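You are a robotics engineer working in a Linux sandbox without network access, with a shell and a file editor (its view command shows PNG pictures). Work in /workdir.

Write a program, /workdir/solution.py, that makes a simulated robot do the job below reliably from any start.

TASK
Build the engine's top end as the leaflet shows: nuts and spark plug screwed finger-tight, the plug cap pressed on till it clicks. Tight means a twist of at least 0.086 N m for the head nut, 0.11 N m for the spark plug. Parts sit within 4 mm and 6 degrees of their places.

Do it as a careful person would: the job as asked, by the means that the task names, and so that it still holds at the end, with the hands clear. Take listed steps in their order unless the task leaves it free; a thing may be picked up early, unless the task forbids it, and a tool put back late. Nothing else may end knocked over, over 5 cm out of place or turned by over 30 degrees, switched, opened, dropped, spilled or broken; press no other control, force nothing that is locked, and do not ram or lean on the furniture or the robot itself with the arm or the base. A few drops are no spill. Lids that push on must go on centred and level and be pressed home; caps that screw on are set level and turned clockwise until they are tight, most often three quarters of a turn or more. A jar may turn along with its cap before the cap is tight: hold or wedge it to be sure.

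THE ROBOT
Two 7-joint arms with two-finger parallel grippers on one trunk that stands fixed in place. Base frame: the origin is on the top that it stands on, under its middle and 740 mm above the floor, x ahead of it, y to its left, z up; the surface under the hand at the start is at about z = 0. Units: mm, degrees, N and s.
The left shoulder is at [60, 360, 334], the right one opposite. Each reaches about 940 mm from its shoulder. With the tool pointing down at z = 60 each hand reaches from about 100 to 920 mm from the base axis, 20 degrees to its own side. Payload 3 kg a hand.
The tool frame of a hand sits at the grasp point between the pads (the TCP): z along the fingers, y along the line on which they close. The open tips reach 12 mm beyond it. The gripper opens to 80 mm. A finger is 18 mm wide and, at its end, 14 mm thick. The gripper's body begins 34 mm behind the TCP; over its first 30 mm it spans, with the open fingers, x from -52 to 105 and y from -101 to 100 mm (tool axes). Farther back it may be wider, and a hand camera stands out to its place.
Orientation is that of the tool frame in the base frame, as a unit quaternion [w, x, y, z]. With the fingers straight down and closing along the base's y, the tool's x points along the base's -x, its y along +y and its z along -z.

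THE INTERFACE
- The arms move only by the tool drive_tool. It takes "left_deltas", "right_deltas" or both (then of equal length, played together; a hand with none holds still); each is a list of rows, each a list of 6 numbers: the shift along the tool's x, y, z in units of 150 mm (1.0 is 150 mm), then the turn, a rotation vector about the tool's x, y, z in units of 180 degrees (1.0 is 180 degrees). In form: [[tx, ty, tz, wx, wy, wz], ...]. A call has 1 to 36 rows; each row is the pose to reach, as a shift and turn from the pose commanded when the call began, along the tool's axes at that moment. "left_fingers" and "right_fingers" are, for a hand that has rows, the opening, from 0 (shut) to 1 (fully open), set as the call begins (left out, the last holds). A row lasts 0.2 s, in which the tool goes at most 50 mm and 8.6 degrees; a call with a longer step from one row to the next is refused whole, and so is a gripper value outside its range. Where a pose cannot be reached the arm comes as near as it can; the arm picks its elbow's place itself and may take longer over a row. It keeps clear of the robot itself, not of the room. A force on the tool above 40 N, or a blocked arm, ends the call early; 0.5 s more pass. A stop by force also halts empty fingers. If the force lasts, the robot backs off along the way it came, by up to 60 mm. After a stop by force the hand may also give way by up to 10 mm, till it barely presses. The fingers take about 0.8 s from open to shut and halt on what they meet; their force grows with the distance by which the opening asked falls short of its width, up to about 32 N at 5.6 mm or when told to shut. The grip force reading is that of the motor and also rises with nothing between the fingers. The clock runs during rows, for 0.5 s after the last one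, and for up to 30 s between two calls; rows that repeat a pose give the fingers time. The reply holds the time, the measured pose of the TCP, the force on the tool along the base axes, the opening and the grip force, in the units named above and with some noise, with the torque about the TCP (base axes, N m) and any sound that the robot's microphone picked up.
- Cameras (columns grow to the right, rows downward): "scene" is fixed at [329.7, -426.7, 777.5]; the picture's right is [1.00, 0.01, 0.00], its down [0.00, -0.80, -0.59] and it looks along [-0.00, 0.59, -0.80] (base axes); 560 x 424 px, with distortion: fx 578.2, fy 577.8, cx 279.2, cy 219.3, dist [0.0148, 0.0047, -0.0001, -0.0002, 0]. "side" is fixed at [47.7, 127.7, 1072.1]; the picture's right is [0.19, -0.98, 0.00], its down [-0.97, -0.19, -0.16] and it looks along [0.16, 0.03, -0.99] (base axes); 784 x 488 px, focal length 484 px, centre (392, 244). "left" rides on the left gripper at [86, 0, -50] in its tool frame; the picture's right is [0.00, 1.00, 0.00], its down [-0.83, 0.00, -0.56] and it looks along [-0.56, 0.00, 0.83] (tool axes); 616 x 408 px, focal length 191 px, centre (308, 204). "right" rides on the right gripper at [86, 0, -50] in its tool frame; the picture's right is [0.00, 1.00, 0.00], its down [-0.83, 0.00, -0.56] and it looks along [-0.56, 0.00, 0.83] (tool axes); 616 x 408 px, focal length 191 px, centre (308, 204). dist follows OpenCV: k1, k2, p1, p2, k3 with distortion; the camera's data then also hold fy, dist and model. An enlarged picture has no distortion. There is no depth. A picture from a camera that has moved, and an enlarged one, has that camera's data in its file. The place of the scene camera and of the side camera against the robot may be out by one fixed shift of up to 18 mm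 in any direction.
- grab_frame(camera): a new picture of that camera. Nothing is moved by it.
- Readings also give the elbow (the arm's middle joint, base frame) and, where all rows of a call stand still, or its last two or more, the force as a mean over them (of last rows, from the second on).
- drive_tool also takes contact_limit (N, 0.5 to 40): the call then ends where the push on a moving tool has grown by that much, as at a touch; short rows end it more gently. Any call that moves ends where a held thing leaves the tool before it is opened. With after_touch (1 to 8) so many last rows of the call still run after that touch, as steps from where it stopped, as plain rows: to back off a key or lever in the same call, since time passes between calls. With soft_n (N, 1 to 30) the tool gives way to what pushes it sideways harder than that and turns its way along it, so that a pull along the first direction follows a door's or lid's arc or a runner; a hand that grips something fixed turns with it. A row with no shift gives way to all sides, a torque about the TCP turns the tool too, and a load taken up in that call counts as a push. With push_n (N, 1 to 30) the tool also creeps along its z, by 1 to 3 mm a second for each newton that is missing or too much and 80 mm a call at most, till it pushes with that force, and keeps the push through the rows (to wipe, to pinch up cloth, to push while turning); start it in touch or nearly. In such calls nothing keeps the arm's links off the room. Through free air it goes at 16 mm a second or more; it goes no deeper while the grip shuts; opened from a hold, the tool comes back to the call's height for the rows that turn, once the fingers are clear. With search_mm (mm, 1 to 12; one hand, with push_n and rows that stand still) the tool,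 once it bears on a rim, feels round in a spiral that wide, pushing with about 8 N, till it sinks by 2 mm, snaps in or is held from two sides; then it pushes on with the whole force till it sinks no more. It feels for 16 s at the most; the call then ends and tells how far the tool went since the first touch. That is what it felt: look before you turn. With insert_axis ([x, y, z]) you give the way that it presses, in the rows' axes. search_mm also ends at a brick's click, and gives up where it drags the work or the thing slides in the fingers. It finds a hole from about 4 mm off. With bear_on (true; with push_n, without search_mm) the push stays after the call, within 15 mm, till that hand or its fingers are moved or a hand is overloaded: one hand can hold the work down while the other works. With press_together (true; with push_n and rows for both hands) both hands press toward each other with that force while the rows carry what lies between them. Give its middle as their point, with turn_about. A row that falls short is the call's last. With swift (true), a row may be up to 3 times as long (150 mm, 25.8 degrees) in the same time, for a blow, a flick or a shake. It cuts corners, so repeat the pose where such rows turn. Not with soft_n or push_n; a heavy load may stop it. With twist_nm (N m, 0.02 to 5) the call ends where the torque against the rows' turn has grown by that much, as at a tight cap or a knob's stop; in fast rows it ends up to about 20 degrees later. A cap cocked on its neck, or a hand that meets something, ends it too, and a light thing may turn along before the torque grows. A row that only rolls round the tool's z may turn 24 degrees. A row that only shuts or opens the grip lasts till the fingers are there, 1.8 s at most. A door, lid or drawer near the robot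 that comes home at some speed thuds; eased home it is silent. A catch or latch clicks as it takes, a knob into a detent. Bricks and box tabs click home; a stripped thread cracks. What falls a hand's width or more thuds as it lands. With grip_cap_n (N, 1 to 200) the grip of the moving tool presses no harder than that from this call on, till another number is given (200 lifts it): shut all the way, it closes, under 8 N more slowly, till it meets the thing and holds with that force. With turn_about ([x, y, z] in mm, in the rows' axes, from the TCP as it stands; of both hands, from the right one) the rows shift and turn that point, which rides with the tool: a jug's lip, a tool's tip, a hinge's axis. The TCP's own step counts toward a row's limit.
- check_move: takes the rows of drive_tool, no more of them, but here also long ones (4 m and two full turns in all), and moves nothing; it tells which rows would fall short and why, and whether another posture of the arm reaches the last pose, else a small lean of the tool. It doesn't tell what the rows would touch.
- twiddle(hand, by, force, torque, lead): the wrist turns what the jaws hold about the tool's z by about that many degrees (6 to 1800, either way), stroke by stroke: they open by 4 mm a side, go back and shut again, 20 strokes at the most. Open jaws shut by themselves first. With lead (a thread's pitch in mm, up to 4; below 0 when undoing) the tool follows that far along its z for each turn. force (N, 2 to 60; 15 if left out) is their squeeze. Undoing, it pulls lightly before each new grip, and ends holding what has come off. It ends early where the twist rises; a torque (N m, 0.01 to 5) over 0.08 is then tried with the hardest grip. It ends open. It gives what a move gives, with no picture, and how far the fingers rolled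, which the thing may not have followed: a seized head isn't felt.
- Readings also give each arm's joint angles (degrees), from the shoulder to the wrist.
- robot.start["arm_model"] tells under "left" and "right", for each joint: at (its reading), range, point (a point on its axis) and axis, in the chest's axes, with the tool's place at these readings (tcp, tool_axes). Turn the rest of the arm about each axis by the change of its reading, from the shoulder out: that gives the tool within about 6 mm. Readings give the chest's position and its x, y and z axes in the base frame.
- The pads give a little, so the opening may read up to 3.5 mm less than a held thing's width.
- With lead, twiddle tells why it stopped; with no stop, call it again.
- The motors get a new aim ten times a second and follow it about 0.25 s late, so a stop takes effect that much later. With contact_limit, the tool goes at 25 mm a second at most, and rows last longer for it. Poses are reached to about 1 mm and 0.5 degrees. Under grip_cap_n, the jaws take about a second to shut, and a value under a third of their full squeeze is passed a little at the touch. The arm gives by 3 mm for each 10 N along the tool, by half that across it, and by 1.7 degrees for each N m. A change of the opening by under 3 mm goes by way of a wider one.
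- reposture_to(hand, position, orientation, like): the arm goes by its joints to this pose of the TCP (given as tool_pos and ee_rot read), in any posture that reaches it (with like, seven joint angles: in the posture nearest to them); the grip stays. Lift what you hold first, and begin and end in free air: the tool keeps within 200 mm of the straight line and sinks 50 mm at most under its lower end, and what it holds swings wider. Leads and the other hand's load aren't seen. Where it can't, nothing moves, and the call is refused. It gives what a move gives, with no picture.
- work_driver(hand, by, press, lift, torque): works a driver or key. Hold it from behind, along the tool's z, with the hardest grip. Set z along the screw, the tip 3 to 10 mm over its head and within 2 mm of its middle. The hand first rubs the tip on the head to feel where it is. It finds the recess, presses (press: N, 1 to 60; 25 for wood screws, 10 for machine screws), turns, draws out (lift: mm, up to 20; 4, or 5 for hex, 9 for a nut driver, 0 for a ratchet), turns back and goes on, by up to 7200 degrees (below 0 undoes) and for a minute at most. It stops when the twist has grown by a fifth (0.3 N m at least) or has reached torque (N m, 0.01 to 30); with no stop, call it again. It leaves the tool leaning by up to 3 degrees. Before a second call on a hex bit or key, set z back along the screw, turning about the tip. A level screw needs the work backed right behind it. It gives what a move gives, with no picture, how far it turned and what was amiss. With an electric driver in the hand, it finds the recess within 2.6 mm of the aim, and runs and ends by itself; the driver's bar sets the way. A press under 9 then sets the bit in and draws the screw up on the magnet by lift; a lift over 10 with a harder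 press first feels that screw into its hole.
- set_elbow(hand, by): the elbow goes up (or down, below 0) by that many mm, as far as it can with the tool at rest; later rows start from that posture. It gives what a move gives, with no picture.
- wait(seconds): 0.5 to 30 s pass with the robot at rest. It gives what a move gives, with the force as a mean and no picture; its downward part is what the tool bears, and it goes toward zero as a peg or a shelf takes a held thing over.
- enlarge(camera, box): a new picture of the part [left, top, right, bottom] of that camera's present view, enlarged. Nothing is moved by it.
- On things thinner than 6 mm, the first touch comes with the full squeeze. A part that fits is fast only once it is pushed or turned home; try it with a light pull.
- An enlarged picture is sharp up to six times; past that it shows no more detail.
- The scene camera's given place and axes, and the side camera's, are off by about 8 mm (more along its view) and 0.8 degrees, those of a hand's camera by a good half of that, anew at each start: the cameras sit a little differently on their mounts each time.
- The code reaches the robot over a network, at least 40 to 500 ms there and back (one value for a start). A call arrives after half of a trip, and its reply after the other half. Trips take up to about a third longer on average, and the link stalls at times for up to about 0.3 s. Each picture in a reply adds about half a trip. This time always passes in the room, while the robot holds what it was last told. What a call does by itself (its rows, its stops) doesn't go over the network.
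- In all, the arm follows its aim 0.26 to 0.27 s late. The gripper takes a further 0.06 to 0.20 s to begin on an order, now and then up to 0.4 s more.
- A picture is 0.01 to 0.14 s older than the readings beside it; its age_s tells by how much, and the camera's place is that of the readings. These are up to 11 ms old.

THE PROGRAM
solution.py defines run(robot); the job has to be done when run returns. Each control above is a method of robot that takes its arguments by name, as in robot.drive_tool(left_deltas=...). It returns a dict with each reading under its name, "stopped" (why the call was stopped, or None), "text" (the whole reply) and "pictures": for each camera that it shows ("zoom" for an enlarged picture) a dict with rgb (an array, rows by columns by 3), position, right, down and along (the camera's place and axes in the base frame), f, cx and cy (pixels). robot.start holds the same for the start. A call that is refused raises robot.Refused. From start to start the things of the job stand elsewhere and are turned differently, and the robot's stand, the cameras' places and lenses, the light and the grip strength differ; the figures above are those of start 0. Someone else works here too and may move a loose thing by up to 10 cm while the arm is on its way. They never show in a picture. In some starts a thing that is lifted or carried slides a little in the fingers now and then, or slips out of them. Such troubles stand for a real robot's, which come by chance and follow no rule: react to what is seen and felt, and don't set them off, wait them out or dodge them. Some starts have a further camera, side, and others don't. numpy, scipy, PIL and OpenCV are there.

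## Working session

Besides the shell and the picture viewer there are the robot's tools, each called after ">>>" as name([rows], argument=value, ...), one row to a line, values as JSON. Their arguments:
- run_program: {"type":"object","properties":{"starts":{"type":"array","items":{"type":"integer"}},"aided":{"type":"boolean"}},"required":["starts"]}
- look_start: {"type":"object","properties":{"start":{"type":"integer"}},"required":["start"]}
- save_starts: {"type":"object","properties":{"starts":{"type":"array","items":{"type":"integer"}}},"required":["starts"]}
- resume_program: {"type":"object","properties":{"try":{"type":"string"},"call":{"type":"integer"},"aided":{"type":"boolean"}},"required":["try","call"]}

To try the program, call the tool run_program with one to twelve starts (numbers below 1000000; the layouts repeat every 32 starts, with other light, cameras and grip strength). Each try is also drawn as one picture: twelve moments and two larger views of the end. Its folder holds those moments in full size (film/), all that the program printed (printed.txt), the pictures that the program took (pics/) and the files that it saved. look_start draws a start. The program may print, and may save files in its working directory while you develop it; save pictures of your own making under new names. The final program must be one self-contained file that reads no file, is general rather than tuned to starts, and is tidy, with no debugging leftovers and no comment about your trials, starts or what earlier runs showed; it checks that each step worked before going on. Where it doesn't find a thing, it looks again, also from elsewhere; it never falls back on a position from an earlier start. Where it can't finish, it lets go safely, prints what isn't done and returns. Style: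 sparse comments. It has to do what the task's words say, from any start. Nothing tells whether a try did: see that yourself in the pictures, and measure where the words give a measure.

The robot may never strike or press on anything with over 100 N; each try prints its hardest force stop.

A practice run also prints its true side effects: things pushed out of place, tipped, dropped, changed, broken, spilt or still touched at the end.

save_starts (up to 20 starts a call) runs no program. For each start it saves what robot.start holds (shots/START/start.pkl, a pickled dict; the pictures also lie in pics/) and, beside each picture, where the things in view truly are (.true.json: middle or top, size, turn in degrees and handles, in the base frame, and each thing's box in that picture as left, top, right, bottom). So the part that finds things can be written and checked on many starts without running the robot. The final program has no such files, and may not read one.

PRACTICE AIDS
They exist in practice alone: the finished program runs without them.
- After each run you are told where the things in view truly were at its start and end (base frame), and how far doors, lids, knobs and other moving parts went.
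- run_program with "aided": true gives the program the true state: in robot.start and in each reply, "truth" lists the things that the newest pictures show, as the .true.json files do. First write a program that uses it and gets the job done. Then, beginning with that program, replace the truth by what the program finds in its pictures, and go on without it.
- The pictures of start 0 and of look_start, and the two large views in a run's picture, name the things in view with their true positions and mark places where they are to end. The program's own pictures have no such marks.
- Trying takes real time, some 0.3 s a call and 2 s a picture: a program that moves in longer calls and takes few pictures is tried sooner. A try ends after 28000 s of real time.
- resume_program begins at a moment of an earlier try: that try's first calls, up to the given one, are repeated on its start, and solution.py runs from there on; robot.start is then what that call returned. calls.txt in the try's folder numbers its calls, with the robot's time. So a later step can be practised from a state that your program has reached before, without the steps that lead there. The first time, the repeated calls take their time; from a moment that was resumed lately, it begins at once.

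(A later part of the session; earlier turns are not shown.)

```bash
cd /workdir && cat src/10_geom* src/20_kin* src/40_arm* src/50_shape*
```

```text
"""Builds the top end of a two-stroke engine in the order of its leaflet. Units: mm, degrees, N."""
import contextlib
import copy
import functools
import itertools

import cv2
import numpy as np
from scipy import ndimage
from scipy.optimize import least_squares
from scipy.spatial import ConvexHull
from scipy.spatial.transform import Rotation

X, Y, Z = np.eye(3)
DOWN = np.diag([-1.0, 1.0, -1.0])
norm = np.linalg.norm
cv2.setNumThreads(1)


class Failed(Exception):
    """A step did not work."""


def vec(*v):
    return np.array(v, float)


def unit(v):
    return v / np.maximum(norm(v, axis=-1, keepdims=True), 1e-9)


def dot(a, b):
    return np.einsum("...i,...i", a, b)


def turn(axis, degrees=1.0):
    return Rotation.from_rotvec(np.multiply.outer(degrees, axis), degrees=True).as_matrix()


def rotvec(R):
    return Rotation.from_matrix(R).as_rotvec(degrees=True)


def aligning(a, b):
    """The least turn that takes one direction to another."""
    axis = np.cross(a, b)
    return turn(unit(axis) if norm(axis) > 1e-6 else X, np.degrees(np.arctan2(norm(axis), a @ b)))


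def wrap(angle, period=360.0):
    return (angle + period / 2) % period - period / 2


class Pose:
    def __init__(self, p=(0, 0, 0), R=np.eye(3)):
        self.p, self.R = np.array(p, float), np.array(R, float)

    def __matmul__(self, other):
        return Pose(self.at(other.p), self.R @ other.R)

    def __add__(self, shift):
        return Pose(self.p + shift, self.R)

    def __sub__(self, shift):
        return Pose(self.p - shift, self.R)

    def at(self, points):
        return np.asarray(points, float) @ self.R.T + self.p

    def local(self, points):
        return (np.asarray(points, float) - self.p) @ self.R

    @property
    def inv(self):
        return Pose(-self.p @ self.R, self.R.T)

    @property
    def yaw(self):
        return np.degrees(np.arctan2(self.R[1, 0] - self.R[0, 1], self.R[0, 0] + self.R[1, 1]))

    @property
    def tilt(self):
        return np.degrees(np.arccos(np.clip(self.R[2, 2], -1, 1)))

    def toward(self, other, share):
        return Pose(self.p + share * (other.p - self.p), self.R @ turn(rotvec(self.R.T @ other.R), share))


def upright(p, yaw=0.0):
    return Pose(p, turn(Z, yaw))


class Chain:
    """Kinematics of one seven-joint arm, from the model that the robot gives."""

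    def __init__(self, model, chest):
        self.zero, self.limits = np.array(model["at"]), np.array(model["range"])
        self.points, self.axes = chest.at(model["point"]), unit(np.array(model["axis"]) @ chest.R.T)
        self.home = chest @ Pose(model["tcp"], Rotation.from_matrix(np.array(model["tool_axes"]).T).as_matrix())
        shoulder, _, upper, elbow, wrist, _, flange = self.points
        a = self.axes
        fore = a[4] * np.sign(dot(a[4], elbow - wrist))
        tool, plate = self.home.R[:, 2], a[5] * np.sign(a[0, 2])
        balls = [(1, shoulder + k * a[1], 66) for k in (-62, 0, 62)]
        balls += [(2, shoulder + k * (upper - shoulder), 64) for k in (0.35, 0.55, 0.75)]
        balls += [(3, elbow + k * a[3], 62) for k in (-66, 0, 66)]
        balls += [(4, wrist + k * fore, 58) for k in (330, 280, 225)]
        balls += [(4, wrist + k * fore + s * plate, r)
                  for k, s, r in ((170, 50, 48), (115, 75, 40), (60, 82, 42), (0, 82, 50))]
        balls += [(5, wrist, 54), (5, flange - 107 * tool, 52), (5, flange - 140 * tool, 50), (5, flange - 60 * tool, 50)]
        balls += [(6, flange - 20 * tool, 50)]
        self.link = np.array([b[0] for b in balls])
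        self.centres = np.array([b[1] for b in balls])
        self.radii = np.array([b[2] for b in balls], float)

    def frames(self, q):
        q = np.atleast_2d(q)
        R, t, out = np.eye(3), np.zeros(3), []
        for k in range(7):
            step = turn(self.axes[k], q[:, k] - self.zero[k])
            t = t + (R @ (self.points[k] - step @ self.points[k])[..., None])[..., 0]
            R = R @ step
            out.append((R, t))
        return np.stack([R for R, _ in out], 1), np.stack([t for _, t in out], 1)

    def tool(self, q):
        R, t = self.frames(q)
        return [Pose(b, a) @ self.home for a, b in zip(R[:, 6], t[:, 6])]

    def balls(self, q):
        R, t = self.frames(q)
        return np.einsum("nkij,kj->nki", R[:, self.link], self.centres) + t[:, self.link]

    @staticmethod
    def _angle(axis, u, v):
        return np.degrees(np.arctan2(np.cross(u, v) @ axis, dot(u, v) - (u @ axis) * (v @ axis)))

    def _two_angles(self, a, b, u, v, side):
        """The turns about the square axes b, then a, that take u to v."""
        u, v = np.broadcast_arrays(unit(u), unit(v))
        with np.errstate(invalid="ignore"):
            mid = np.outer(v @ a, a) + np.outer(u @ b, b)
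            mid += np.outer(side * np.sqrt(1 - dot(mid, mid)), np.cross(a, b))
        return self._angle(a, mid, v), self._angle(b, u, mid)

    def postures(self, pose, rolls=None, margin=4.0):
        """All joint angles that reach a pose, for a range of angles of the last joint."""
        a, zero = self.axes, self.zero
        shoulder, elbow, wrist = self.points[[0, 3, 4]]
        if rolls is None:
            rolls = np.arange(self.limits[6, 0] + margin + 1, self.limits[6, 1] - margin, 4.0)
        q7, s5, s1 = [g.ravel() for g in np.meshgrid(rolls, (-1, 1), (-1, 1))]
        goal, back = pose @ self.home.inv, turn(a[6], zero[6] - q7)
        R = goal.R @ back
        t = goal.at(self.points[6] - back @ self.points[6])
        span = norm(R @ wrist + t - shoulder, axis=1)
        u, v = wrist - elbow, shoulder - elbow
        with np.errstate(invalid="ignore"):
            bend = np.degrees(np.arccos((u @ u + v @ v - span ** 2) / (2 * norm(u) * norm(v))))
        straight = self._angle(a[3], u, v)
        d4 = straight - np.sign(straight) * bend
        R4 = turn(a[3], np.nan_to_num(d4))
        seen = np.einsum("nji,nj->ni", R, shoulder - t) - wrist
        d5, d6 = self._two_angles(a[4], a[5], seen, v @ R4 + elbow - wrist, s5)
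        R3 = R @ (R4 @ turn(a[4], np.nan_to_num(d5)) @ turn(a[5], np.nan_to_num(d6))).transpose(0, 2, 1)
        d1, d2 = self._two_angles(a[0], a[1], a[2], R3 @ a[2], s1)
        rest = (turn(a[0], np.nan_to_num(d1)) @ turn(a[1], np.nan_to_num(d2))).transpose(0, 2, 1) @ R3
        d3 = self._angle(a[2], a[3], rest @ a[3])
        middle = self.limits.mean(1)
        q = middle + wrap(np.c_[d1, d2, d3, d4, d5, d6, q7 - zero[6]] + zero - middle)
        return q[(q > self.limits[:, 0] + margin).all(1) & (q < self.limits[:, 1] - margin).all(1)]


WEIGHT = vec(1, 1, 1, 0.8, 0.5, 0.5, 0.25)


class Arm:
    """One arm with its hand and camera: plans round the room's solids and moves."""

    def __init__(self, cell, side):
        self.cell, self.side = cell, side
        start = cell.state
        self.chain = Chain(start["arm_model"][side], Pose(start["chest position"], np.array(start["chest axes"]).T))
        self.shoulder = self.chain.points[0]
        self.base = arm_base(self.shoulder)
        self.core = self.base + [post(92, -95, 330).within(Pose(self.shoulder))]
        self.thing, self.held, self.width = None, Pose(), 0.0
        self.mount, self.tare = Pose(), np.zeros(3)
        self.other = None
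        self.aim = self.pose

    def read(self, name):
        return np.array(self.cell.state[f"{self.side}_{name}"], float)

    @property
    def q(self):
        return self.read("joint angles")

    @property
    def pose(self):
        return Pose(self.read("tool_pos"), Rotation.from_quat(np.roll(self.read("ee_rot"), -1)).as_matrix())

    @property
    def opening(self):
        return float(self.read("grip_width"))

    @property
    def force(self):
        return self.read("wrist_force") - self.tare

    @property
    def carried(self):
        return self.pose @ self.held

    @property
    def load(self):
        return self.held.at(self.thing.kind.skin) if self.thing else np.zeros((0, 3))

    def links(self, more=0.0):
        sizes = 0.9 * self.chain.radii + more
        return [post(r, -r, r).within(Pose(c)) for c, r in zip(self.chain.balls(self.q)[0], sizes)]

    def solids(self):
        return self.base + self.links(20) + [s.grown(15).within(self.pose) for s in HAND + fingers(self.opening)]

    def check_hold(self, reply):
        if self.thing and (self.opening < 0.5 * self.width or "left the tool" in (reply["stopped"] or "")):
            raise Failed(f"the {self.thing.kind.name} slipped out of the fingers")

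    def link_gap(self, Q, with_other=True):
        """Room round the links, and between the hand and its own arm, for each posture."""
        c = self.chain
        R, t = c.frames(Q)
        balls = np.einsum("nkij,kj->nki", R[:, c.link], c.centres) + t[:, c.link]
        hand = np.einsum("nij,kj->nki", R[:, 6], c.home.at(HAND_HULL[::2])) + t[:, 6, None]
        moving, outer, inner, fore = c.link > 1, c.link > 4, c.link < 3, c.link == 4
        room = self.cell.solids() + (self.other.solids() if with_other else self.other.core)
        best = np.minimum(gap(room, balls[:, moving], c.radii[moving]), gap(self.base, balls[:, c.link > 3], c.radii[c.link > 3]))
        apart = norm(balls[:, outer, None] - balls[:, None, inner], axis=-1) - c.radii[outer, None] - c.radii[inner]
        best = np.minimum(best, apart.min((1, 2)) + 12)
        for links, slack in ((inner, 0), (fore, 22)):
            apart = norm(hand[:, :, None] - balls[:, None, links], axis=-1) - c.radii[links]
            best = np.minimum(best, apart.min((1, 2)) + slack)
        return best

    def hand_gap(self, poses, points, skip=(), with_other=True):
        room = self.cell.solids(skip) + self.base + (self.other.solids() if with_other else self.other.core)
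        return gap(room, np.array([p.at(points) for p in poses]))

    def cost(self, Q, near):
        limits = self.chain.limits
        edge = np.minimum(Q - limits[:, 0], limits[:, 1] - Q)
        return (0.3 * norm((Q - near) * WEIGHT, axis=1) + 0.5 * abs(Q[:, 2]) + 0.2 * abs(Q[:, 4])
                + 2 * np.maximum(25 - edge, 0).sum(1))

    def follow(self, q, poses):
        """The postures that a straight move through the poses leads to, or None."""
        path = [q]
        for a, b in zip(poses, poses[1:]):
            spin = rotvec(a.R.T @ b.R)
            n = int(max(norm(a.p - b.p) / 30, norm(spin) / 10)) + 1
            for k in range(1, n + 1):
                Q = self.chain.postures(a.toward(b, k / n), path[-1][6] + np.arange(-20, 21.0), margin=3)
                step = norm(Q - path[-1], axis=1)
                if not len(Q) or step.min() > 32:
                    return None
                path.append(Q[step.argmin()])

    def posture(self, poses, with_other=True, need=8.0):
        """The best posture at the first pose from which the arm can go straight through the others, and its cost."""
        Q = self.chain.postures(poses[-1])
        Q = Q[(abs(Q[:, 0]) < 150) & (abs(Q[:, 2]) < 100)]
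        if not len(Q):
            return None
        room = self.link_gap(Q, with_other)
        cost = self.cost(Q, self.q) + (60 - room) + 5 * np.maximum(20 - room, 0)
        for k in [k for k in np.argsort(cost) if room[k] >= need][:12:2]:
            path = self.follow(Q[k], poses[::-1])
            if path is not None and self.link_gap(path, with_other).min() >= need:
                return path[-1], cost[k]
        return None

    def route(self, goal):
        """Postures to pass on the way to a goal posture."""
        shell = np.vstack([HAND_HULL, finger_skin(self.opening, 30), self.load])

        def room(Q):
            return np.minimum(self.link_gap(Q), self.hand_gap(self.chain.tool(Q), shell) - 8)

        start = self.q
        need = min(14.0, room(np.array([start, goal])).min() - 2)

        def free(a, b):
            share = np.linspace(0, 1, int(abs((b - a) * WEIGHT).max() / 2.5) + 2)[:, None]
            ends = np.minimum(share, 1 - share)[:, 0] * norm((b - a) * WEIGHT)
            return (room(a + share * (b - a)) >= np.minimum(need + ends / 2, 14)).all()

        if free(start, goal):
            return [goal]
        rng = np.random.default_rng(len(self.cell.solids()))
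        trees = [[[start]], [[goal]]]
        for k in range(500):
            mine, theirs = trees[k % 2], trees[1 - k % 2]
            root = mine[rng.integers(len(mine))]
            q = root[-1] + rng.uniform(0, 0.6) * (theirs[0][0] - root[-1]) + rng.normal(0, 12 + k / 25, 7)
            q = np.clip(q, self.chain.limits[:, 0] + 8, self.chain.limits[:, 1] - 8)
            if room(q[None])[0] < 14 or not free(root[-1], q):
                continue
            mine.append(root + [q])
            for branch in sorted(theirs, key=lambda b: norm((b[-1] - q) * WEIGHT))[:2]:
                if free(q, branch[-1]):
                    path = mine[-1] + branch[::-1]
                    return (path[::-1] if k % 2 else path)[1:]
        raise Failed(f"no free way for the {self.side} arm")

    def travel(self, goal):
        for stop in self.route(goal):
            n = int(abs((stop - self.q) * WEIGHT).max() / 35) + 1
            for q in np.linspace(self.q, stop, n + 1)[1:]:
                pose = self.chain.tool(q)[0]
                try:
                    reply = self.cell.call("reposture_to", hand=self.side, position=pose.p.tolist(), like=q.tolist(),
                                           orientation=np.roll(Rotation.from_matrix(pose.R).as_quat(), 1).tolist())
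                    self.aim = self.pose if reply["stopped"] else pose
                except Failed:
                    reply = self.glide(self.chain.tool(np.linspace(self.q, q, 80)))
                self.check_hold(reply)
                if reply["stopped"]:
                    raise Failed(f"the {self.side} arm was stopped: {reply['stopped']}")

    def glide(self, poses):
        """Drives the tool along a close row of poses."""
        length = np.cumsum([max(norm(a.p - b.p) / 30, norm(rotvec(a.R.T @ b.R)) / 5) for a, b in zip([self.aim] + poses, poses)])
        stops = [poses[k] for k in np.flatnonzero(np.diff(length // 1, append=np.inf))]
        for k in range(0, len(stops), 20):
            reply = self.drive([self.row(pose) for pose in stops[k:k + 20]])
            if reply["stopped"] or norm(self.pose.p - stops[k:k + 20][-1].p) > 20:
                raise Failed(f"the {self.side} arm does not get to {poses[-1].p.round()}")
        return reply

    def row(self, pose):
        return np.r_[self.aim.local(pose.p), rotvec(self.aim.R.T @ pose.R).round(3)]

    def drive(self, rows, opening=None, **options):
        """Plays rows (mm, degrees) and keeps track of the pose that the robot then aims at."""
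        rows = np.array(rows, float)
        options[f"{self.side}_deltas"] = (rows / vec(150, 150, 150, 180, 180, 180)).tolist()
        if opening is not None:
            options[f"{self.side}_fingers"] = float(np.clip(opening / 80, 0, 1))
        reply = self.cell.call("drive_tool", **options)
        start, self.aim = self.aim, self.aim @ Pose(rows[-1, :3], turn(rows[-1, 3:]))
        if "row's line" in (reply["stopped"] or "") and not rows[-1, 3:].any():
            way = unit(self.aim.p - start.p)
            self.aim = start + way * (way @ (self.pose.p - start.p))
        elif reply["stopped"] or "out of reach" in reply["text"] or "push_n" in options:
            self.aim = self.pose
        self.check_hold(reply)
        return reply

    def move(self, goal, step=25.0, hold=0, **options):
        """Goes straight to a pose, by so many mm a row."""
        whole = self.row(goal)
        n = min(int(max(norm(whole[:3]) / step, norm(whole[3:]) / 7)) + 1, 36 - hold)
        return self.drive([whole * min(k / n, 1) for k in range(1, n + hold + 1)], **options)

    def reach(self, goal, step=25.0):
        self.move(goal, step, hold=1)
        if norm(self.pose.p - goal.p) > 8:
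            raise Failed(f"the {self.side} hand fell short of {goal.p.round()}")

    def shift(self, by, step=25.0, **options):
        return self.move(self.aim + by, step, **options)

    def weigh(self):
        """Takes the force that the tool feels now, in free air, as zero."""
        self.drive(np.zeros((4, 6)))
        self.tare = self.read("mean force")

    def grip(self, opening, **options):
        return self.drive(np.zeros((1, 6)), opening, **options)


def ring(radius, z, x=0.0, y=0.0, sides=0):
    n = sides or int(np.clip(radius * 3, 16, 40))
    a = np.arange(n) * 2 * np.pi / n
    r = radius / np.cos(np.pi / n) ** (1.0 if sides else 0.7)
    return np.c_[x + r * np.cos(a), y + r * np.sin(a), np.full(n, z)]


def square(half_x, half_y, z, corner=0.0, x=0.0, y=0.0):
    a = np.radians(np.linspace(0, 90, 6) if corner else [45])
    return np.vstack([np.c_[x + sx * (half_x - corner) + corner * np.cos(a + k * np.pi / 2),
                            y + sy * (half_y - corner) + corner * np.sin(a + k * np.pi / 2), np.full(len(a), z)]
                      for k, (sx, sy) in enumerate(((1, 1), (-1, 1), (-1, -1), (1, -1)))])


class Body:
    """A convex body between a lower and an upper outline; `show` weighs its top rim, sides and bottom rim."""

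    def __init__(self, low, high, show=(1, 1, 1), frame=Pose()):
        if np.isscalar(high):
            high = np.c_[low[:, :2], np.full(len(low), high)]
        self.low, self.high, self.show = frame.at(low), frame.at(high), show
        self.up = frame.R[:, 2]
        self.sides = unit(np.cross(np.roll(self.low, -1, 0) - self.low, self.high - self.low))
        self.normals = np.vstack([self.sides, self.up, -self.up])
        self.offsets = dot(self.normals, np.vstack([self.low, self.high[0], self.low[0]]))
        self.corners = np.vstack([self.low, self.high])
        self.centre = self.corners.mean(0)
        self.radius = norm(self.corners - self.centre, axis=1).max()

    def edges(self):
        up, before = np.tile(self.up, (len(self.low), 1)), np.roll(self.sides, 1, 0)
        return [(self.high, np.roll(self.high, -1, 0), self.sides, up, self.show[0]),
                (self.low, self.high, self.sides, before, self.show[1]),
                (self.low, np.roll(self.low, -1, 0), self.sides, -up, self.show[2])]

    def hides(self, points, eye):
        way, to = points - eye, self.centre - eye
        hidden = (to @ to - self.radius ** 2) * dot(way, way) < (way @ to) ** 2
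        if hidden.any():
            depth = self.normals @ points[hidden].T - self.offsets[:, None] + 0.25
            rate = self.normals @ -way[hidden].T
            rate[abs(rate) < 1e-9] = 1e-9
            t = -depth / rate
            hidden[hidden] = np.where(rate < 0, t, 0).max(0) < np.where(rate > 0, t, 1).min(0)
        return hidden


def block(solid):
    return Body(square(*solid.half[:2], -solid.half[2], 0.98 * solid.corner), solid.half[2], frame=solid.pose)


class Shape:
    """The edges of a thing: those of its bodies, and marks (outline, weight, facing) on their faces."""

    def __init__(self, bodies, marks=(), step=1.0):
        self.bodies = bodies
        edges = [e for b in bodies for e in b.edges()]
        edges += [(m, np.roll(m, -1, 0), *[np.tile(facing, (len(m), 1))] * 2, w) for m, w, facing in marks]
        rows = []
        for starts, ends, lefts, rights, weight in edges:
            for a, b, n, m in zip(starts, ends, lefts, rights) if weight else ():
                count = int(np.ceil(norm(b - a) / step))
                sharp = not 0.9 < n @ m < 1 - 1e-9
                rows += [np.r_[a + (b - a) * (k + 0.5) / count, unit(b - a), n, m, sharp, weight * norm(b - a) / count]
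                         for k in range(count)]
        rows = np.array(rows)
        self.points, self.tangents, self.lefts, self.rights = np.split(rows[:, :12], 4, 1)
        self.sharp, self.weights = rows[:, 12] > 0, rows[:, 13]

    def seen_from(self, eye, most=9999):
        """The points, tangents and weights of the edges that show from a place in the thing's frame."""
        left, right = dot(eye - self.points, self.lefts) > 0, dot(eye - self.points, self.rights) > 0
        k = np.flatnonzero(np.where(self.sharp, left | right, left != right))
        k = k[::len(k) // most + 1]
        for body in self.bodies:
            k = k[~body.hides(self.points[k], eye)]
        return self.points[k], self.tangents[k], self.weights[k]


def rod(radius, z0, z1, show=(1, 1, 1), x=0.0, y=0.0, sides=0, frame=Pose()):
    return Body(ring(radius, z0, x, y, sides), z1, show, frame)


def cone(r0, z0, r1, z1, show=(1, 1, 1)):
    return Body(ring(r0, z0), ring(r0, z1) * vec(r1 / r0, r1 / r0, 1), show)


def hole(radius, z, x=0.0, y=0.0, weight=1.0):
    return ring(radius, z, x, y), weight, Z
```

```bash
cd /workdir && cat src/55_parts* src/70_cell*
```

```text
STUDS = [(-23.0, 23.0), (23.0, -23.0), (-23.0, -23.0), (23.0, 23.0)]
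DECK, STUD_TOP, POCKET_TOP, POCKET_Y = 100.0, 201.0, 78.0, -85.0
FINS = [(4.4, 21.5, 10.5), (4.4, -21.5, 10.5), (13.3, 0, 32), (23, 0, 15.5), (31.3, 0, 32), (38.3, 0, 30.5), (45.7, 0, 25.5)]
SIDEWAYS = Pose((0, 0, 0), turn(Y, 90))

ENGINE = Shape(
    [Body(square(59.8, 90, 0, 0, y=-24.9), 5.8, (1, 0, 0.5)),
     Body(square(27, 33, 6, 5, y=-79), POCKET_TOP, (1, 0.3, 0.3)),
     Body(square(34, 34, 86, 6), DECK, (1, 0, 0)),
     rod(45, -34, 34, (0, 0, 0), frame=Pose((0, 0, 50)) @ SIDEWAYS),
     rod(7.5, -64, 64, (0, 0, 0), frame=Pose((0, 0, 50)) @ SIDEWAYS),
     rod(19.8, DECK, 134, (0, 1, 0))] + [rod(3.4, DECK, STUD_TOP, (2, 1, 0), x, y) for x, y in STUDS],
    [(square(10.5, 15.5, POCKET_TOP, y=POCKET_Y), 2, Z)] + [hole(5.3, DECK, x, y) for x, y in STUDS[::2]], 2.0)
REED = Shape([Body(square(15, 3, 0), square(15, 9.6, 20), (0, 0.5, 0.5)), Body(square(15, 9.6, 20), 25, (0, 0.5, 0)),
              Body(square(23, 18, 25, 7), 30, (1, 0.5, 1)), rod(12.5, 30, 49.5, (1, 1, 0.3))], [hole(8, 50)])
DOWEL = Shape([rod(5, 0, 16)], [hole(4, 16)], 0.6)
GASKET = Shape([Body(square(31.5, 31.5, 0, 5), 1.5, (1, 0, 0.5))],
               [hole(21.3, 1.5)] + [hole(5.3, 1.5, x, y) for x, y in STUDS], 1.5)
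BARREL = Shape([Body(square(49, 33, 14, 10), 66, (1, 0.2, 0)), Body(square(33, 33, 0, 5), 14, (0, 0, 0)),
                rod(14, 33, 57, (1, 0.7, 0), frame=Pose((0, 0, 28), turn(X, 90)))],
               [(square(30.5, 30.5, 66, 5), 1, Z), hole(20, 66)] + [hole(5.2, 66, x, y, 1.5) for x, y in STUDS], 1.5)
HEAD = Shape([Body(square(48.5, 33, 0, 11), 5, (0.3, 0, 0.5)), Body(square(46, 31, 5, 8), 23.5, (0, 0, 0))],
             [hole(11.3, 24), hole(7.3, 24)] + [hole(r, 24, x, y) for x, y in STUDS for r in (4.3, 7.2)]
             + [(square(1, half, 24, x=s * x, y=y), 0.5, Z) for s in (-1, 1) for x, y, half in FINS], 1.0)
NUT = Shape([rod(7.3, 0.5, 1.4, (0.5, 0, 1)), rod(6.3, 1.2, 18, (1.5, 0.4, 0), sides=6)], [hole(4.2, 18, weight=1.5)], 0.7)
PLUG = Shape([rod(6.7, 0, 11.5, (0, 0.7, 0.4)), rod(9.3, 11.5, 22.4, (0, 0.7, 0.5)), rod(10, 22.4, 31.6, (1, 0.4, 0.2), sides=6),
              rod(8.1, 31.6, 33, (0.7, 0, 0)), rod(5.8, 33, 58, (0, 1, 0.5)), cone(5.8, 58, 5.1, 63.6, (0, 1, 0)),
              rod(2.7, 63.6, 72.2, (2, 0.7, 0))])
CAP = Shape([rod(10.4, 0, 9, (0.5, 1, 1)), cone(10.4, 9, 9.2, 12, (0, 1, 0)), rod(9.2, 12, 43.5, (0.5, 1, 0)),
             cone(9.2, 43.5, 6.0, 49, (1, 1, 0))], [hole(3.5, 49, weight=1.5)])
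LEANS = {PLUG: [(X, 23), (Y, 23), (X, 90)], DOWEL: [(X, 90)], GASKET: [(X, 17)]}
GASKET_FACE = ring(25.5, 1.5)
SHEET = Pose((0, 0, 0), turn(X, -28.7))
LEAFLET = Shape([Body(square(210, 0.5, 0), 301, frame=SHEET)], step=5)


class Hold:
    """Where a part may be gripped: about a point, at some turns of the hand, with the tool offset along its own axes."""

    def __init__(self, point, width, yaws=range(0, 360, 10), penalty=0.0, offset=(0, 0, 0)):
        self.point, self.width, self.yaws, self.penalty, self.offset = point, width, yaws, penalty, offset


def fingertips(heights, width, yaws=range(0, 360, 10)):
    """Holds by the very ends of the fingers, for a part in a tight place."""
    return [Hold((0, 0, z), width, yaws, 6 * abs(x) + 3 * abs(z - heights[0]), (x, 0, -8)) for z in heights for x in (0, 5, -5)]


class Kind:
    """A kind of part. Its edges match by about `usual`; it is the same after a turn of `period` (0: any turn)."""

    def __init__(self, name, shape, usual, solids, period, holds, scant_holds=(), looks=lambda view, pose, shape: True):
        self.name, self.shape, self.solids, self.period = name, shape, solids, period
        self.usual, self.looks, self.holds, self.scant_holds = usual, looks, holds, scant_holds
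        self.top = max(s.bounds[2, 1] for s in solids)
        self.skin = np.vstack([s.skin(16) for s in solids])
        self.middle = vec(0, 0, self.top / 2)
        self.size = 2 * norm(self.skin - self.middle, axis=1).max()
        self.corners = np.vstack([body.corners for body in shape.bodies])
        self.grain = float(np.clip(self.size / 25, 1.5, 4))

    def laid(self, R):
        """The pose of this orientation with the middle over the origin and the lowest point on it."""
        return Pose(np.r_[-(R @ self.middle)[:2], -(self.corners @ R[2]).min()], R)

    def spun(self, R, period):
        step = np.degrees(4 * self.grain / self.size)
        return [self.laid(turn(Z, a) @ R) for a in np.linspace(0, period, int(period / step) + 1, endpoint=False)]

    def standing(self):
        return self.spun(np.eye(3), self.period)

    def fallen(self):
        """The poses in which it leans on something or lies on the other faces of its hull."""
        hull = ConvexHull(self.corners)
        downs = [turn(axis, tilt) @ -Z for axis, tilt in [(X, 0), *LEANS.get(self.shape, ())]]
        for face, plane in zip(hull.simplices, hull.equations) if self.shape not in LEANS else ():
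            shares = np.linalg.lstsq((self.corners[face] - self.middle).T, plane[:3], rcond=None)[0]
            twins = turn(Z, np.arange(0, 360, self.period if self.period > 60 else 5)) @ plane[:3]
            if shares.min() > -1e-6 and (twins @ np.array(downs).T).max() < 0.98:
                downs.append(plane[:3])
        return [pose for down in downs[1:] for pose in self.spun(aligning(down, -Z), self.period if down[2] > 0.99 else 360)]


def shiny(view, pose, shape):
    """Whether the light varies along a part's edges as it does on bare metal."""
    colours = view.colours(pose.at(shape.seen_from(pose.local(view.pose.p), 150)[0]))
    return len(colours) > 5 and np.ptp(np.percentile(np.sqrt(colours.mean(1)), (10, 95))) > 1.6


def tinted(spots, low, high, least=0):
    """A test of how much redder than green a part is at some spots, those in glare left out."""
    def test(view, pose, _):
        r, g, _ = view.colours(pose.at(spots)).T
        redness = ((r - g) / (r + g))[np.maximum(r, g) < 248]
        return np.sum((low < redness) & (redness < high)) >= 0.4 * max(len(redness), least)
    return test


def colourless(spots):
    """A test of whether a part is black, grey or white at some spots."""
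    def test(view, pose, _):
        colours = view.colours(pose.at(spots))
        return np.sum(colours.min(1) > 0.68 * colours.max(1)) >= 0.6 * len(colours)
    return test


def gasket(name, low, high):
    return Kind(name, GASKET, 0.55, [Solid((-31.5, 31.5), (-31.5, 31.5), (0, 1.5), 5)], 90,
                [Hold(turn(Z, a) @ (x, 0, z), 63, (a, a + 180), penalty) for a in (0, 90)
                 for x, z, penalty in ((0, 9, 0), (0, 11, 10), (2, 11, 10), (-2, 11, 10), (28, 9, 60), (-28, 9, 60))],
                looks=tinted(GASKET_FACE, low, high))


KINDS = {k.name: k for k in (
    Kind("reed valve", REED, 0.39, [Solid((-23, 23), (-18, 18), (0, 30), 7), post(12.5, 30, 50)], 180, [Hold((0, 0, 47), 25)],
         fingertips((45, 38), 25), colourless(np.vstack([square(19, 14, 28), ring(8, 42, sides=4)]))),
    Kind("dowel", DOWEL, 0.37, [post(5, 0, 16)], 0, [Hold((0, 0, 16), 10), Hold((0, 0, 15), 10, penalty=70, offset=(0, 0, -6.5))],
         fingertips((13, 9), 10), shiny),
    gasket("base gasket", -1, -0.08),
    Kind("barrel", BARREL, 0.47, [Solid((-49, 49), (-33, 33), (0, 66), 10), Solid((-14, 14), (-57, -33), (14, 42))], 360,
         [Hold((x, 0, 68), 66, (0, 180), 4 * abs(x)) for x in (0, 12, -12, 24, -24)]
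         + [Hold((x, 0, 70), 29, (90, 270), 150) for x in (34.5, -34.5)]),
    gasket("head gasket", 0.01, 1),
    Kind("head", HEAD, 0.42, [Solid((-49, 49), (-33, 33), (0, 24), 10)], 180,
         [Hold((x, 0, z), 66, (0, 180), 2.5 * abs(x) + 5 * (z - 17)) for x in (0, 16, -16, 32, -32) for z in (17, 27)]),
    Kind("nut", NUT, 0.44, [post(7.5, 0, 18)], 60,
         [Hold((0, 0, z), 13, range(a, a + 360, 60), 3 * abs(a) + 8 * (z - 17)) for a in (0, 10, -10, 20, -20) for z in (17, 23)],
         fingertips((15, 10), 14), shiny),
    Kind("spark plug", PLUG, 0.34, [post(12, 0, 33), post(6, 33, 73)], 60, [Hold((0, 0, 49), 12), Hold((0, 0, 62), 12, penalty=60)],
         fingertips((57, 40), 12) + fingertips((68,), 7), colourless(np.linspace(26 * Z, 58 * Z, 9))),
    Kind("plug cap", CAP, 0.47, [post(10.5, 0, 49)], 0, [Hold((0, 0, 40), 19), Hold((0, 0, 48), 19, penalty=40)],
         fingertips((40, 20), 19), tinted(np.linspace(10 * Z, 40 * Z, 9), 0.25, 1)))}
CASE = [Solid((-60, 60), (-115, 65), (0, 6)), Solid((-27, 27), (-112, -40), (0, POCKET_TOP), 5),
        Solid((-34, 34), (-34, 34), (0, DECK), 5), post(20, DECK, 136)]
CASE += [post(r, -h, h).within(Pose((0, 0, 50)) @ SIDEWAYS) for r, h in ((45, 37), (18, 45), (8, 65))]
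CASE += [post(3.5, DECK, STUD_TOP, x, y) for x, y in STUDS] + [post(7, 0, 12, x, y) for x in (-49, 49) for y in (-104, 54)]
HOLDER = [Solid((40, 90), (-310, -179), (0, 6)), Solid((40, 90), (-254, -179), (0, 32)), Solid((40, 90), (-310, -285), (0, 32)),
          Solid((40, 54), (-310, -179), (0, 32)), Solid((76, 90), (-310, -179), (0, 32))]
RACK = [Solid((-97, -53), (105, 286), (0, 4)), Solid((-91, -59), (106, 285), (0, 18))]


class Thing:
    def __init__(self, kind, pose):
        self.kind, self.pose = kind, pose

    @property
    def middle(self):
        return self.pose.at(self.kind.middle)

    def solids(self):
        return [s.within(self.pose) for s in self.kind.solids]


SAFE_Z = 300.0
PICTURE = vec(616, 408)
FOCAL = 190.7


def hand_pose(p, yaw=0.0, lean=0.0):
    """The tool pointing down, with its camera on the side away from `yaw`; `lean` turns the camera to look down."""
    return Pose(p, turn(Z, yaw) @ turn(Y, lean) @ DOWN)


def view_pose(target, azimuth, elevation, distance, lean):
    """The tool's pose that puts its camera at this bearing from a target."""
    eye = target + distance * (turn(Z, azimuth) @ turn(Y, -elevation) @ X)
    R = hand_pose((0, 0, 0), azimuth + 180, lean).R
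    return Pose(eye - R @ LENS.p, R)


class Cell:
    """The robot, and what it knows of the bench."""

    def __init__(self, robot):
        self.robot, self.state = robot, dict(robot.start)
        self.arms = [Arm(self, side) for side in ("left", "right")]
        self.arms[0].other, self.arms[1].other = self.arms[::-1]
        self.fixed = {"trunk": TRUNK, "bench": [Solid((-3000, 3000), (-3000, 3000), (-100, 0))]}
        self.things, self.lost = [], []
        self.engine = None
        self.ready = []
        self.wanted = [name for name in KINDS for _ in range({"dowel": 2, "nut": 4}.get(name, 1))]

    def call(self, control, **arguments):
        try:
            reply = getattr(self.robot, control)(**arguments)
        except self.robot.Refused as refusal:
            raise Failed(f"{control} was refused: {refusal}") from None
        self.state.update(reply)
        return reply

    def solids(self, skip=()):
        return ([s for name, group in self.fixed.items() if name not in skip for s in group]
                + [s for thing in self.things if thing not in skip for s in thing.solids()])

    @contextlib.contextmanager
    def supposing(self, things, solids=()):
        """Lets plans be tried as if just these loose things, and some more solids, were there."""
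        real = self.things, self.fixed
        self.things, self.fixed = things, dict(self.fixed, supposed=list(solids))
        try:
            yield
        finally:
            self.things, self.fixed = real

    def furnish(self, engine, doubt=0.0):
        """Sets out the fixed things of the work place round the engine stand."""
        self.engine = engine
        far = 2000
        self.fixed.update({name: [s.within(engine) for s in group] for name, group in {
            "engine": CASE, "holder": HOLDER, "rack": RACK,
            "walls": [Solid((-far, far), (410 - doubt, far), (0, far)), Solid((405 - doubt, far), (-far, far), (0, far))],
            "next job": [Solid((-130, 130), (-600, -420), (0, 32)), Solid((-130, 400), (-far, -580), (0, 260)),
                         Solid((165, 400), (-far, -450), (0, 265))]}.items()})

    def picture(self, camera, box=None, tiles=1):
        """A camera's picture, or a part of it enlarged and put together from tiles."""
        if box is None:
            return self.call("grab_frame", camera=camera)["pictures"][camera]
        xs, ys = np.linspace(box[:2], box[2:], tiles + 1).T.tolist()
        parts = [[self.call("enlarge", camera=camera, box=[xs[i], ys[j], xs[i + 1], ys[j + 1]])["pictures"]["zoom"]
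                  for i in range(tiles)] for j in range(tiles)]
        return dict(parts[0][0], rgb=np.vstack([np.hstack([part["rgb"] for part in row]) for row in parts]))

    def look(self, arm, target=None, size=None, tiles=1):
        """A view from a hand's camera; with a target, enlarged to show `size` mm round it."""
        box = None
        if target is not None:
            seen = (arm.pose @ LENS @ arm.mount).local(target)
            half = PICTURE / 2 / np.clip(PICTURE[1] * seen[2] ** 2 / (FOCAL * size * norm(seen)), 1.01, 6)
            middle = np.clip(PICTURE / 2 + FOCAL * seen[:2] / seen[2], half, PICTURE - half)
            box = np.r_[middle - half, middle + half]
        robot = [s.within(a.pose) for a in self.arms for s in HAND[:2] + fingers(a.opening)]
        robot += arm.base + arm.links()[:-5] + arm.other.base + arm.other.links() + [s.within(arm.other.pose) for s in HAND[2:]]
        return View(self.picture(arm.side, box, tiles), arm.mount).behind(robot)

    def screened(self, view, skip=()):
        return view.behind(self.solids(("bench", "walls", "unseen", *skip)))

    def in_sight(self, eye, points, extra=(), skip=()):
        bodies = [block(s) for s in self.solids(("bench", "walls", "unseen", *skip)) + list(extra)]
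        return 1 - np.any([b.hides(points, eye) for b in bodies], 0).mean()

    def make_way(self, arm, postures):
        """Takes the other arm to rest if it stands near any of these postures."""
        other = arm.other
        mine = np.vstack([arm.chain.balls(postures).reshape(-1, 3)] + [p.at(HAND_HULL[::4]) for p in arm.chain.tool(postures)])
        radii = np.r_[np.tile(arm.chain.radii, len(postures)), np.zeros(len(postures) * len(HAND_HULL[::4]))]

        def room(q):
            theirs = np.vstack([other.chain.balls(q)[0], other.chain.tool(q)[0].at(HAND_HULL[::4])])
            sizes = np.r_[other.chain.radii, np.full(len(HAND_HULL[::4]), 25)]
            return (norm(mine[:, None] - theirs, axis=-1) - radii[:, None] - sizes).min()

        if room(other.q) > 60:
            return
        rests = np.array([(a, b, 0, c, 0, 180 - c - b, a) for a in range(-100, 101, 20) for b, c in ((-50, 145), (-45, 100), (-50, 50), (-10, 110))])
        rests = rests[other.link_gap(rests) > 20]
        rests = rests[other.hand_gap(other.chain.tool(rests), HAND_HULL) > 30]
        best = max([other.q, *rests], key=lambda q: min(room(q), 100) - 0.08 * norm(q - other.q))
        if norm(best - other.q) > 3:
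            self.rise(other)
            other.travel(best)

    def rise(self, arm):
        """Lifts the hand straight up, as far toward a safe height as it is free to go."""
        shell = np.vstack([HAND_HULL, arm.load])
        now = arm.pose
        links, hand = min(8, arm.link_gap(arm.q[None])[0] - 2), min(4, arm.hand_gap([now], shell)[0] - 1)
        for height in np.arange(SAFE_Z - now.p[2], 10, -45):
            poses = [now + Z * h for h in np.arange(height, 0, -20)]
            path = arm.follow(arm.q, [now, poses[0]])
            if path is not None and arm.link_gap(path[1:]).min() > links and arm.hand_gap(poses, shell).min() > hand:
                arm.move(poses[0], 40)
                return

    def plan(self, arm, poses, load=np.zeros((0, 3))):
        """How to come to the first pose from above, so as to go on straight through the others: (cost, posture) or None."""
        shell = np.vstack([HAND_HULL, load])
        first = poses[0]
        for height in [*np.arange(SAFE_Z - first.p[2], 10, -45), 0]:
            above = [first + Z * h for h in np.arange(height, 0, -20)]
            if above and arm.hand_gap(above, shell, with_other=False).min() < 6:
                continue
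            found = arm.posture(above[:1] + poses, with_other=False)
            if found:
                return found[1] + 0.1 * (SAFE_Z - first.p[2] - height), found[0]
            if arm.posture(poses, with_other=False) is None:
                return None
        return None

    def go(self, arm, poses):
        """Brings the hand to the first of some poses that it is then to pass."""
        path = arm.follow(arm.q, [arm.pose] + poses) if norm(arm.pose.p - poses[0].p) < 130 else None
        if path is not None and norm(rotvec(arm.pose.R.T @ poses[0].R)) < 100:
            between = [arm.pose.toward(poses[0], k) for k in np.linspace(0.1, 0.9, 9)]
            shell = np.vstack([HAND_SKIN, finger_skin(arm.opening, 10), arm.load])
            if arm.link_gap(path, False).min() > 14 and arm.hand_gap(between, shell, with_other=False).min() > 6:
                self.make_way(arm, path[::2])
                return arm.reach(poses[0])
        plan = self.plan(arm, poses, arm.load)
        if plan is None:
            raise Failed(f"the {arm.side} arm does not reach {poses[0].p.round()}")
        path = arm.follow(plan[1], arm.chain.tool(plan[1]) + poses)
        self.rise(arm)
        self.make_way(arm, np.vstack([np.linspace(arm.q, plan[1], 6), plan[1] if path is None else path[::2]]))
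        arm.travel(plan[1])
        arm.reach(poses[0], 12)

    def go_look(self, arm, target, bearings, skip=()):
        """Goes to the best of some (azimuth, elevation, distance, cost) from which a target is in sight, if there is one."""
        choices = []
        shell = np.vstack([HAND_HULL, finger_skin(arm.opening, 30)])
        around = target + 9 * np.vstack([np.eye(3), -np.eye(3)[:2]])
        for azimuth, elevation, distance, cost in sorted(bearings, key=lambda b: b[3]):
            if len(choices) > 24:
                break
            for lean in (0, 15, 30):
                pose = view_pose(target, azimuth, elevation, distance, lean)
                off = elevation - 55.8 - lean
                if abs(off + 2) > 34 or arm.hand_gap([pose], shell, with_other=False)[0] < 25:
                    continue
                found = arm.posture([pose], with_other=False, need=20)
                if found:
                    choices.append((found[1] + cost + 0.9 * abs(off - 10), len(choices), pose))
        poses = (pose for _, _, pose in sorted(choices) if self.in_sight((pose @ LENS).p, around, arm.base + arm.other.base, skip) > 0.7)
        for pose in itertools.islice(poses, 3):
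            with contextlib.suppress(Failed):
                self.go(arm, [pose])
                return True
        return False

    def close_view(self, target, size, elevation, avoid, skip=()):
        """A close view of a place from a side that is not among those to avoid, and is added to them: (arm, view)."""
        for arm in sorted(self.ready, key=lambda a: norm(a.pose.p - target)):
            bearings = [(arm.pose.yaw + a, elevation + e, r, abs(a) / 2 + 3 * e + r / 5)
                        for a in range(-180, 180, 20) for e in (0, 10, 20) for r in (200, 260)
                        if all(abs(wrap(arm.pose.yaw + a - other)) > 60 for other in avoid)]
            if self.go_look(arm, target, bearings, skip):
                avoid.append(np.degrees(np.arctan2(*((arm.pose @ LENS).p - target)[1::-1])))
                return arm, self.look(arm, target + 10 * Z, size)
        return None, None
```

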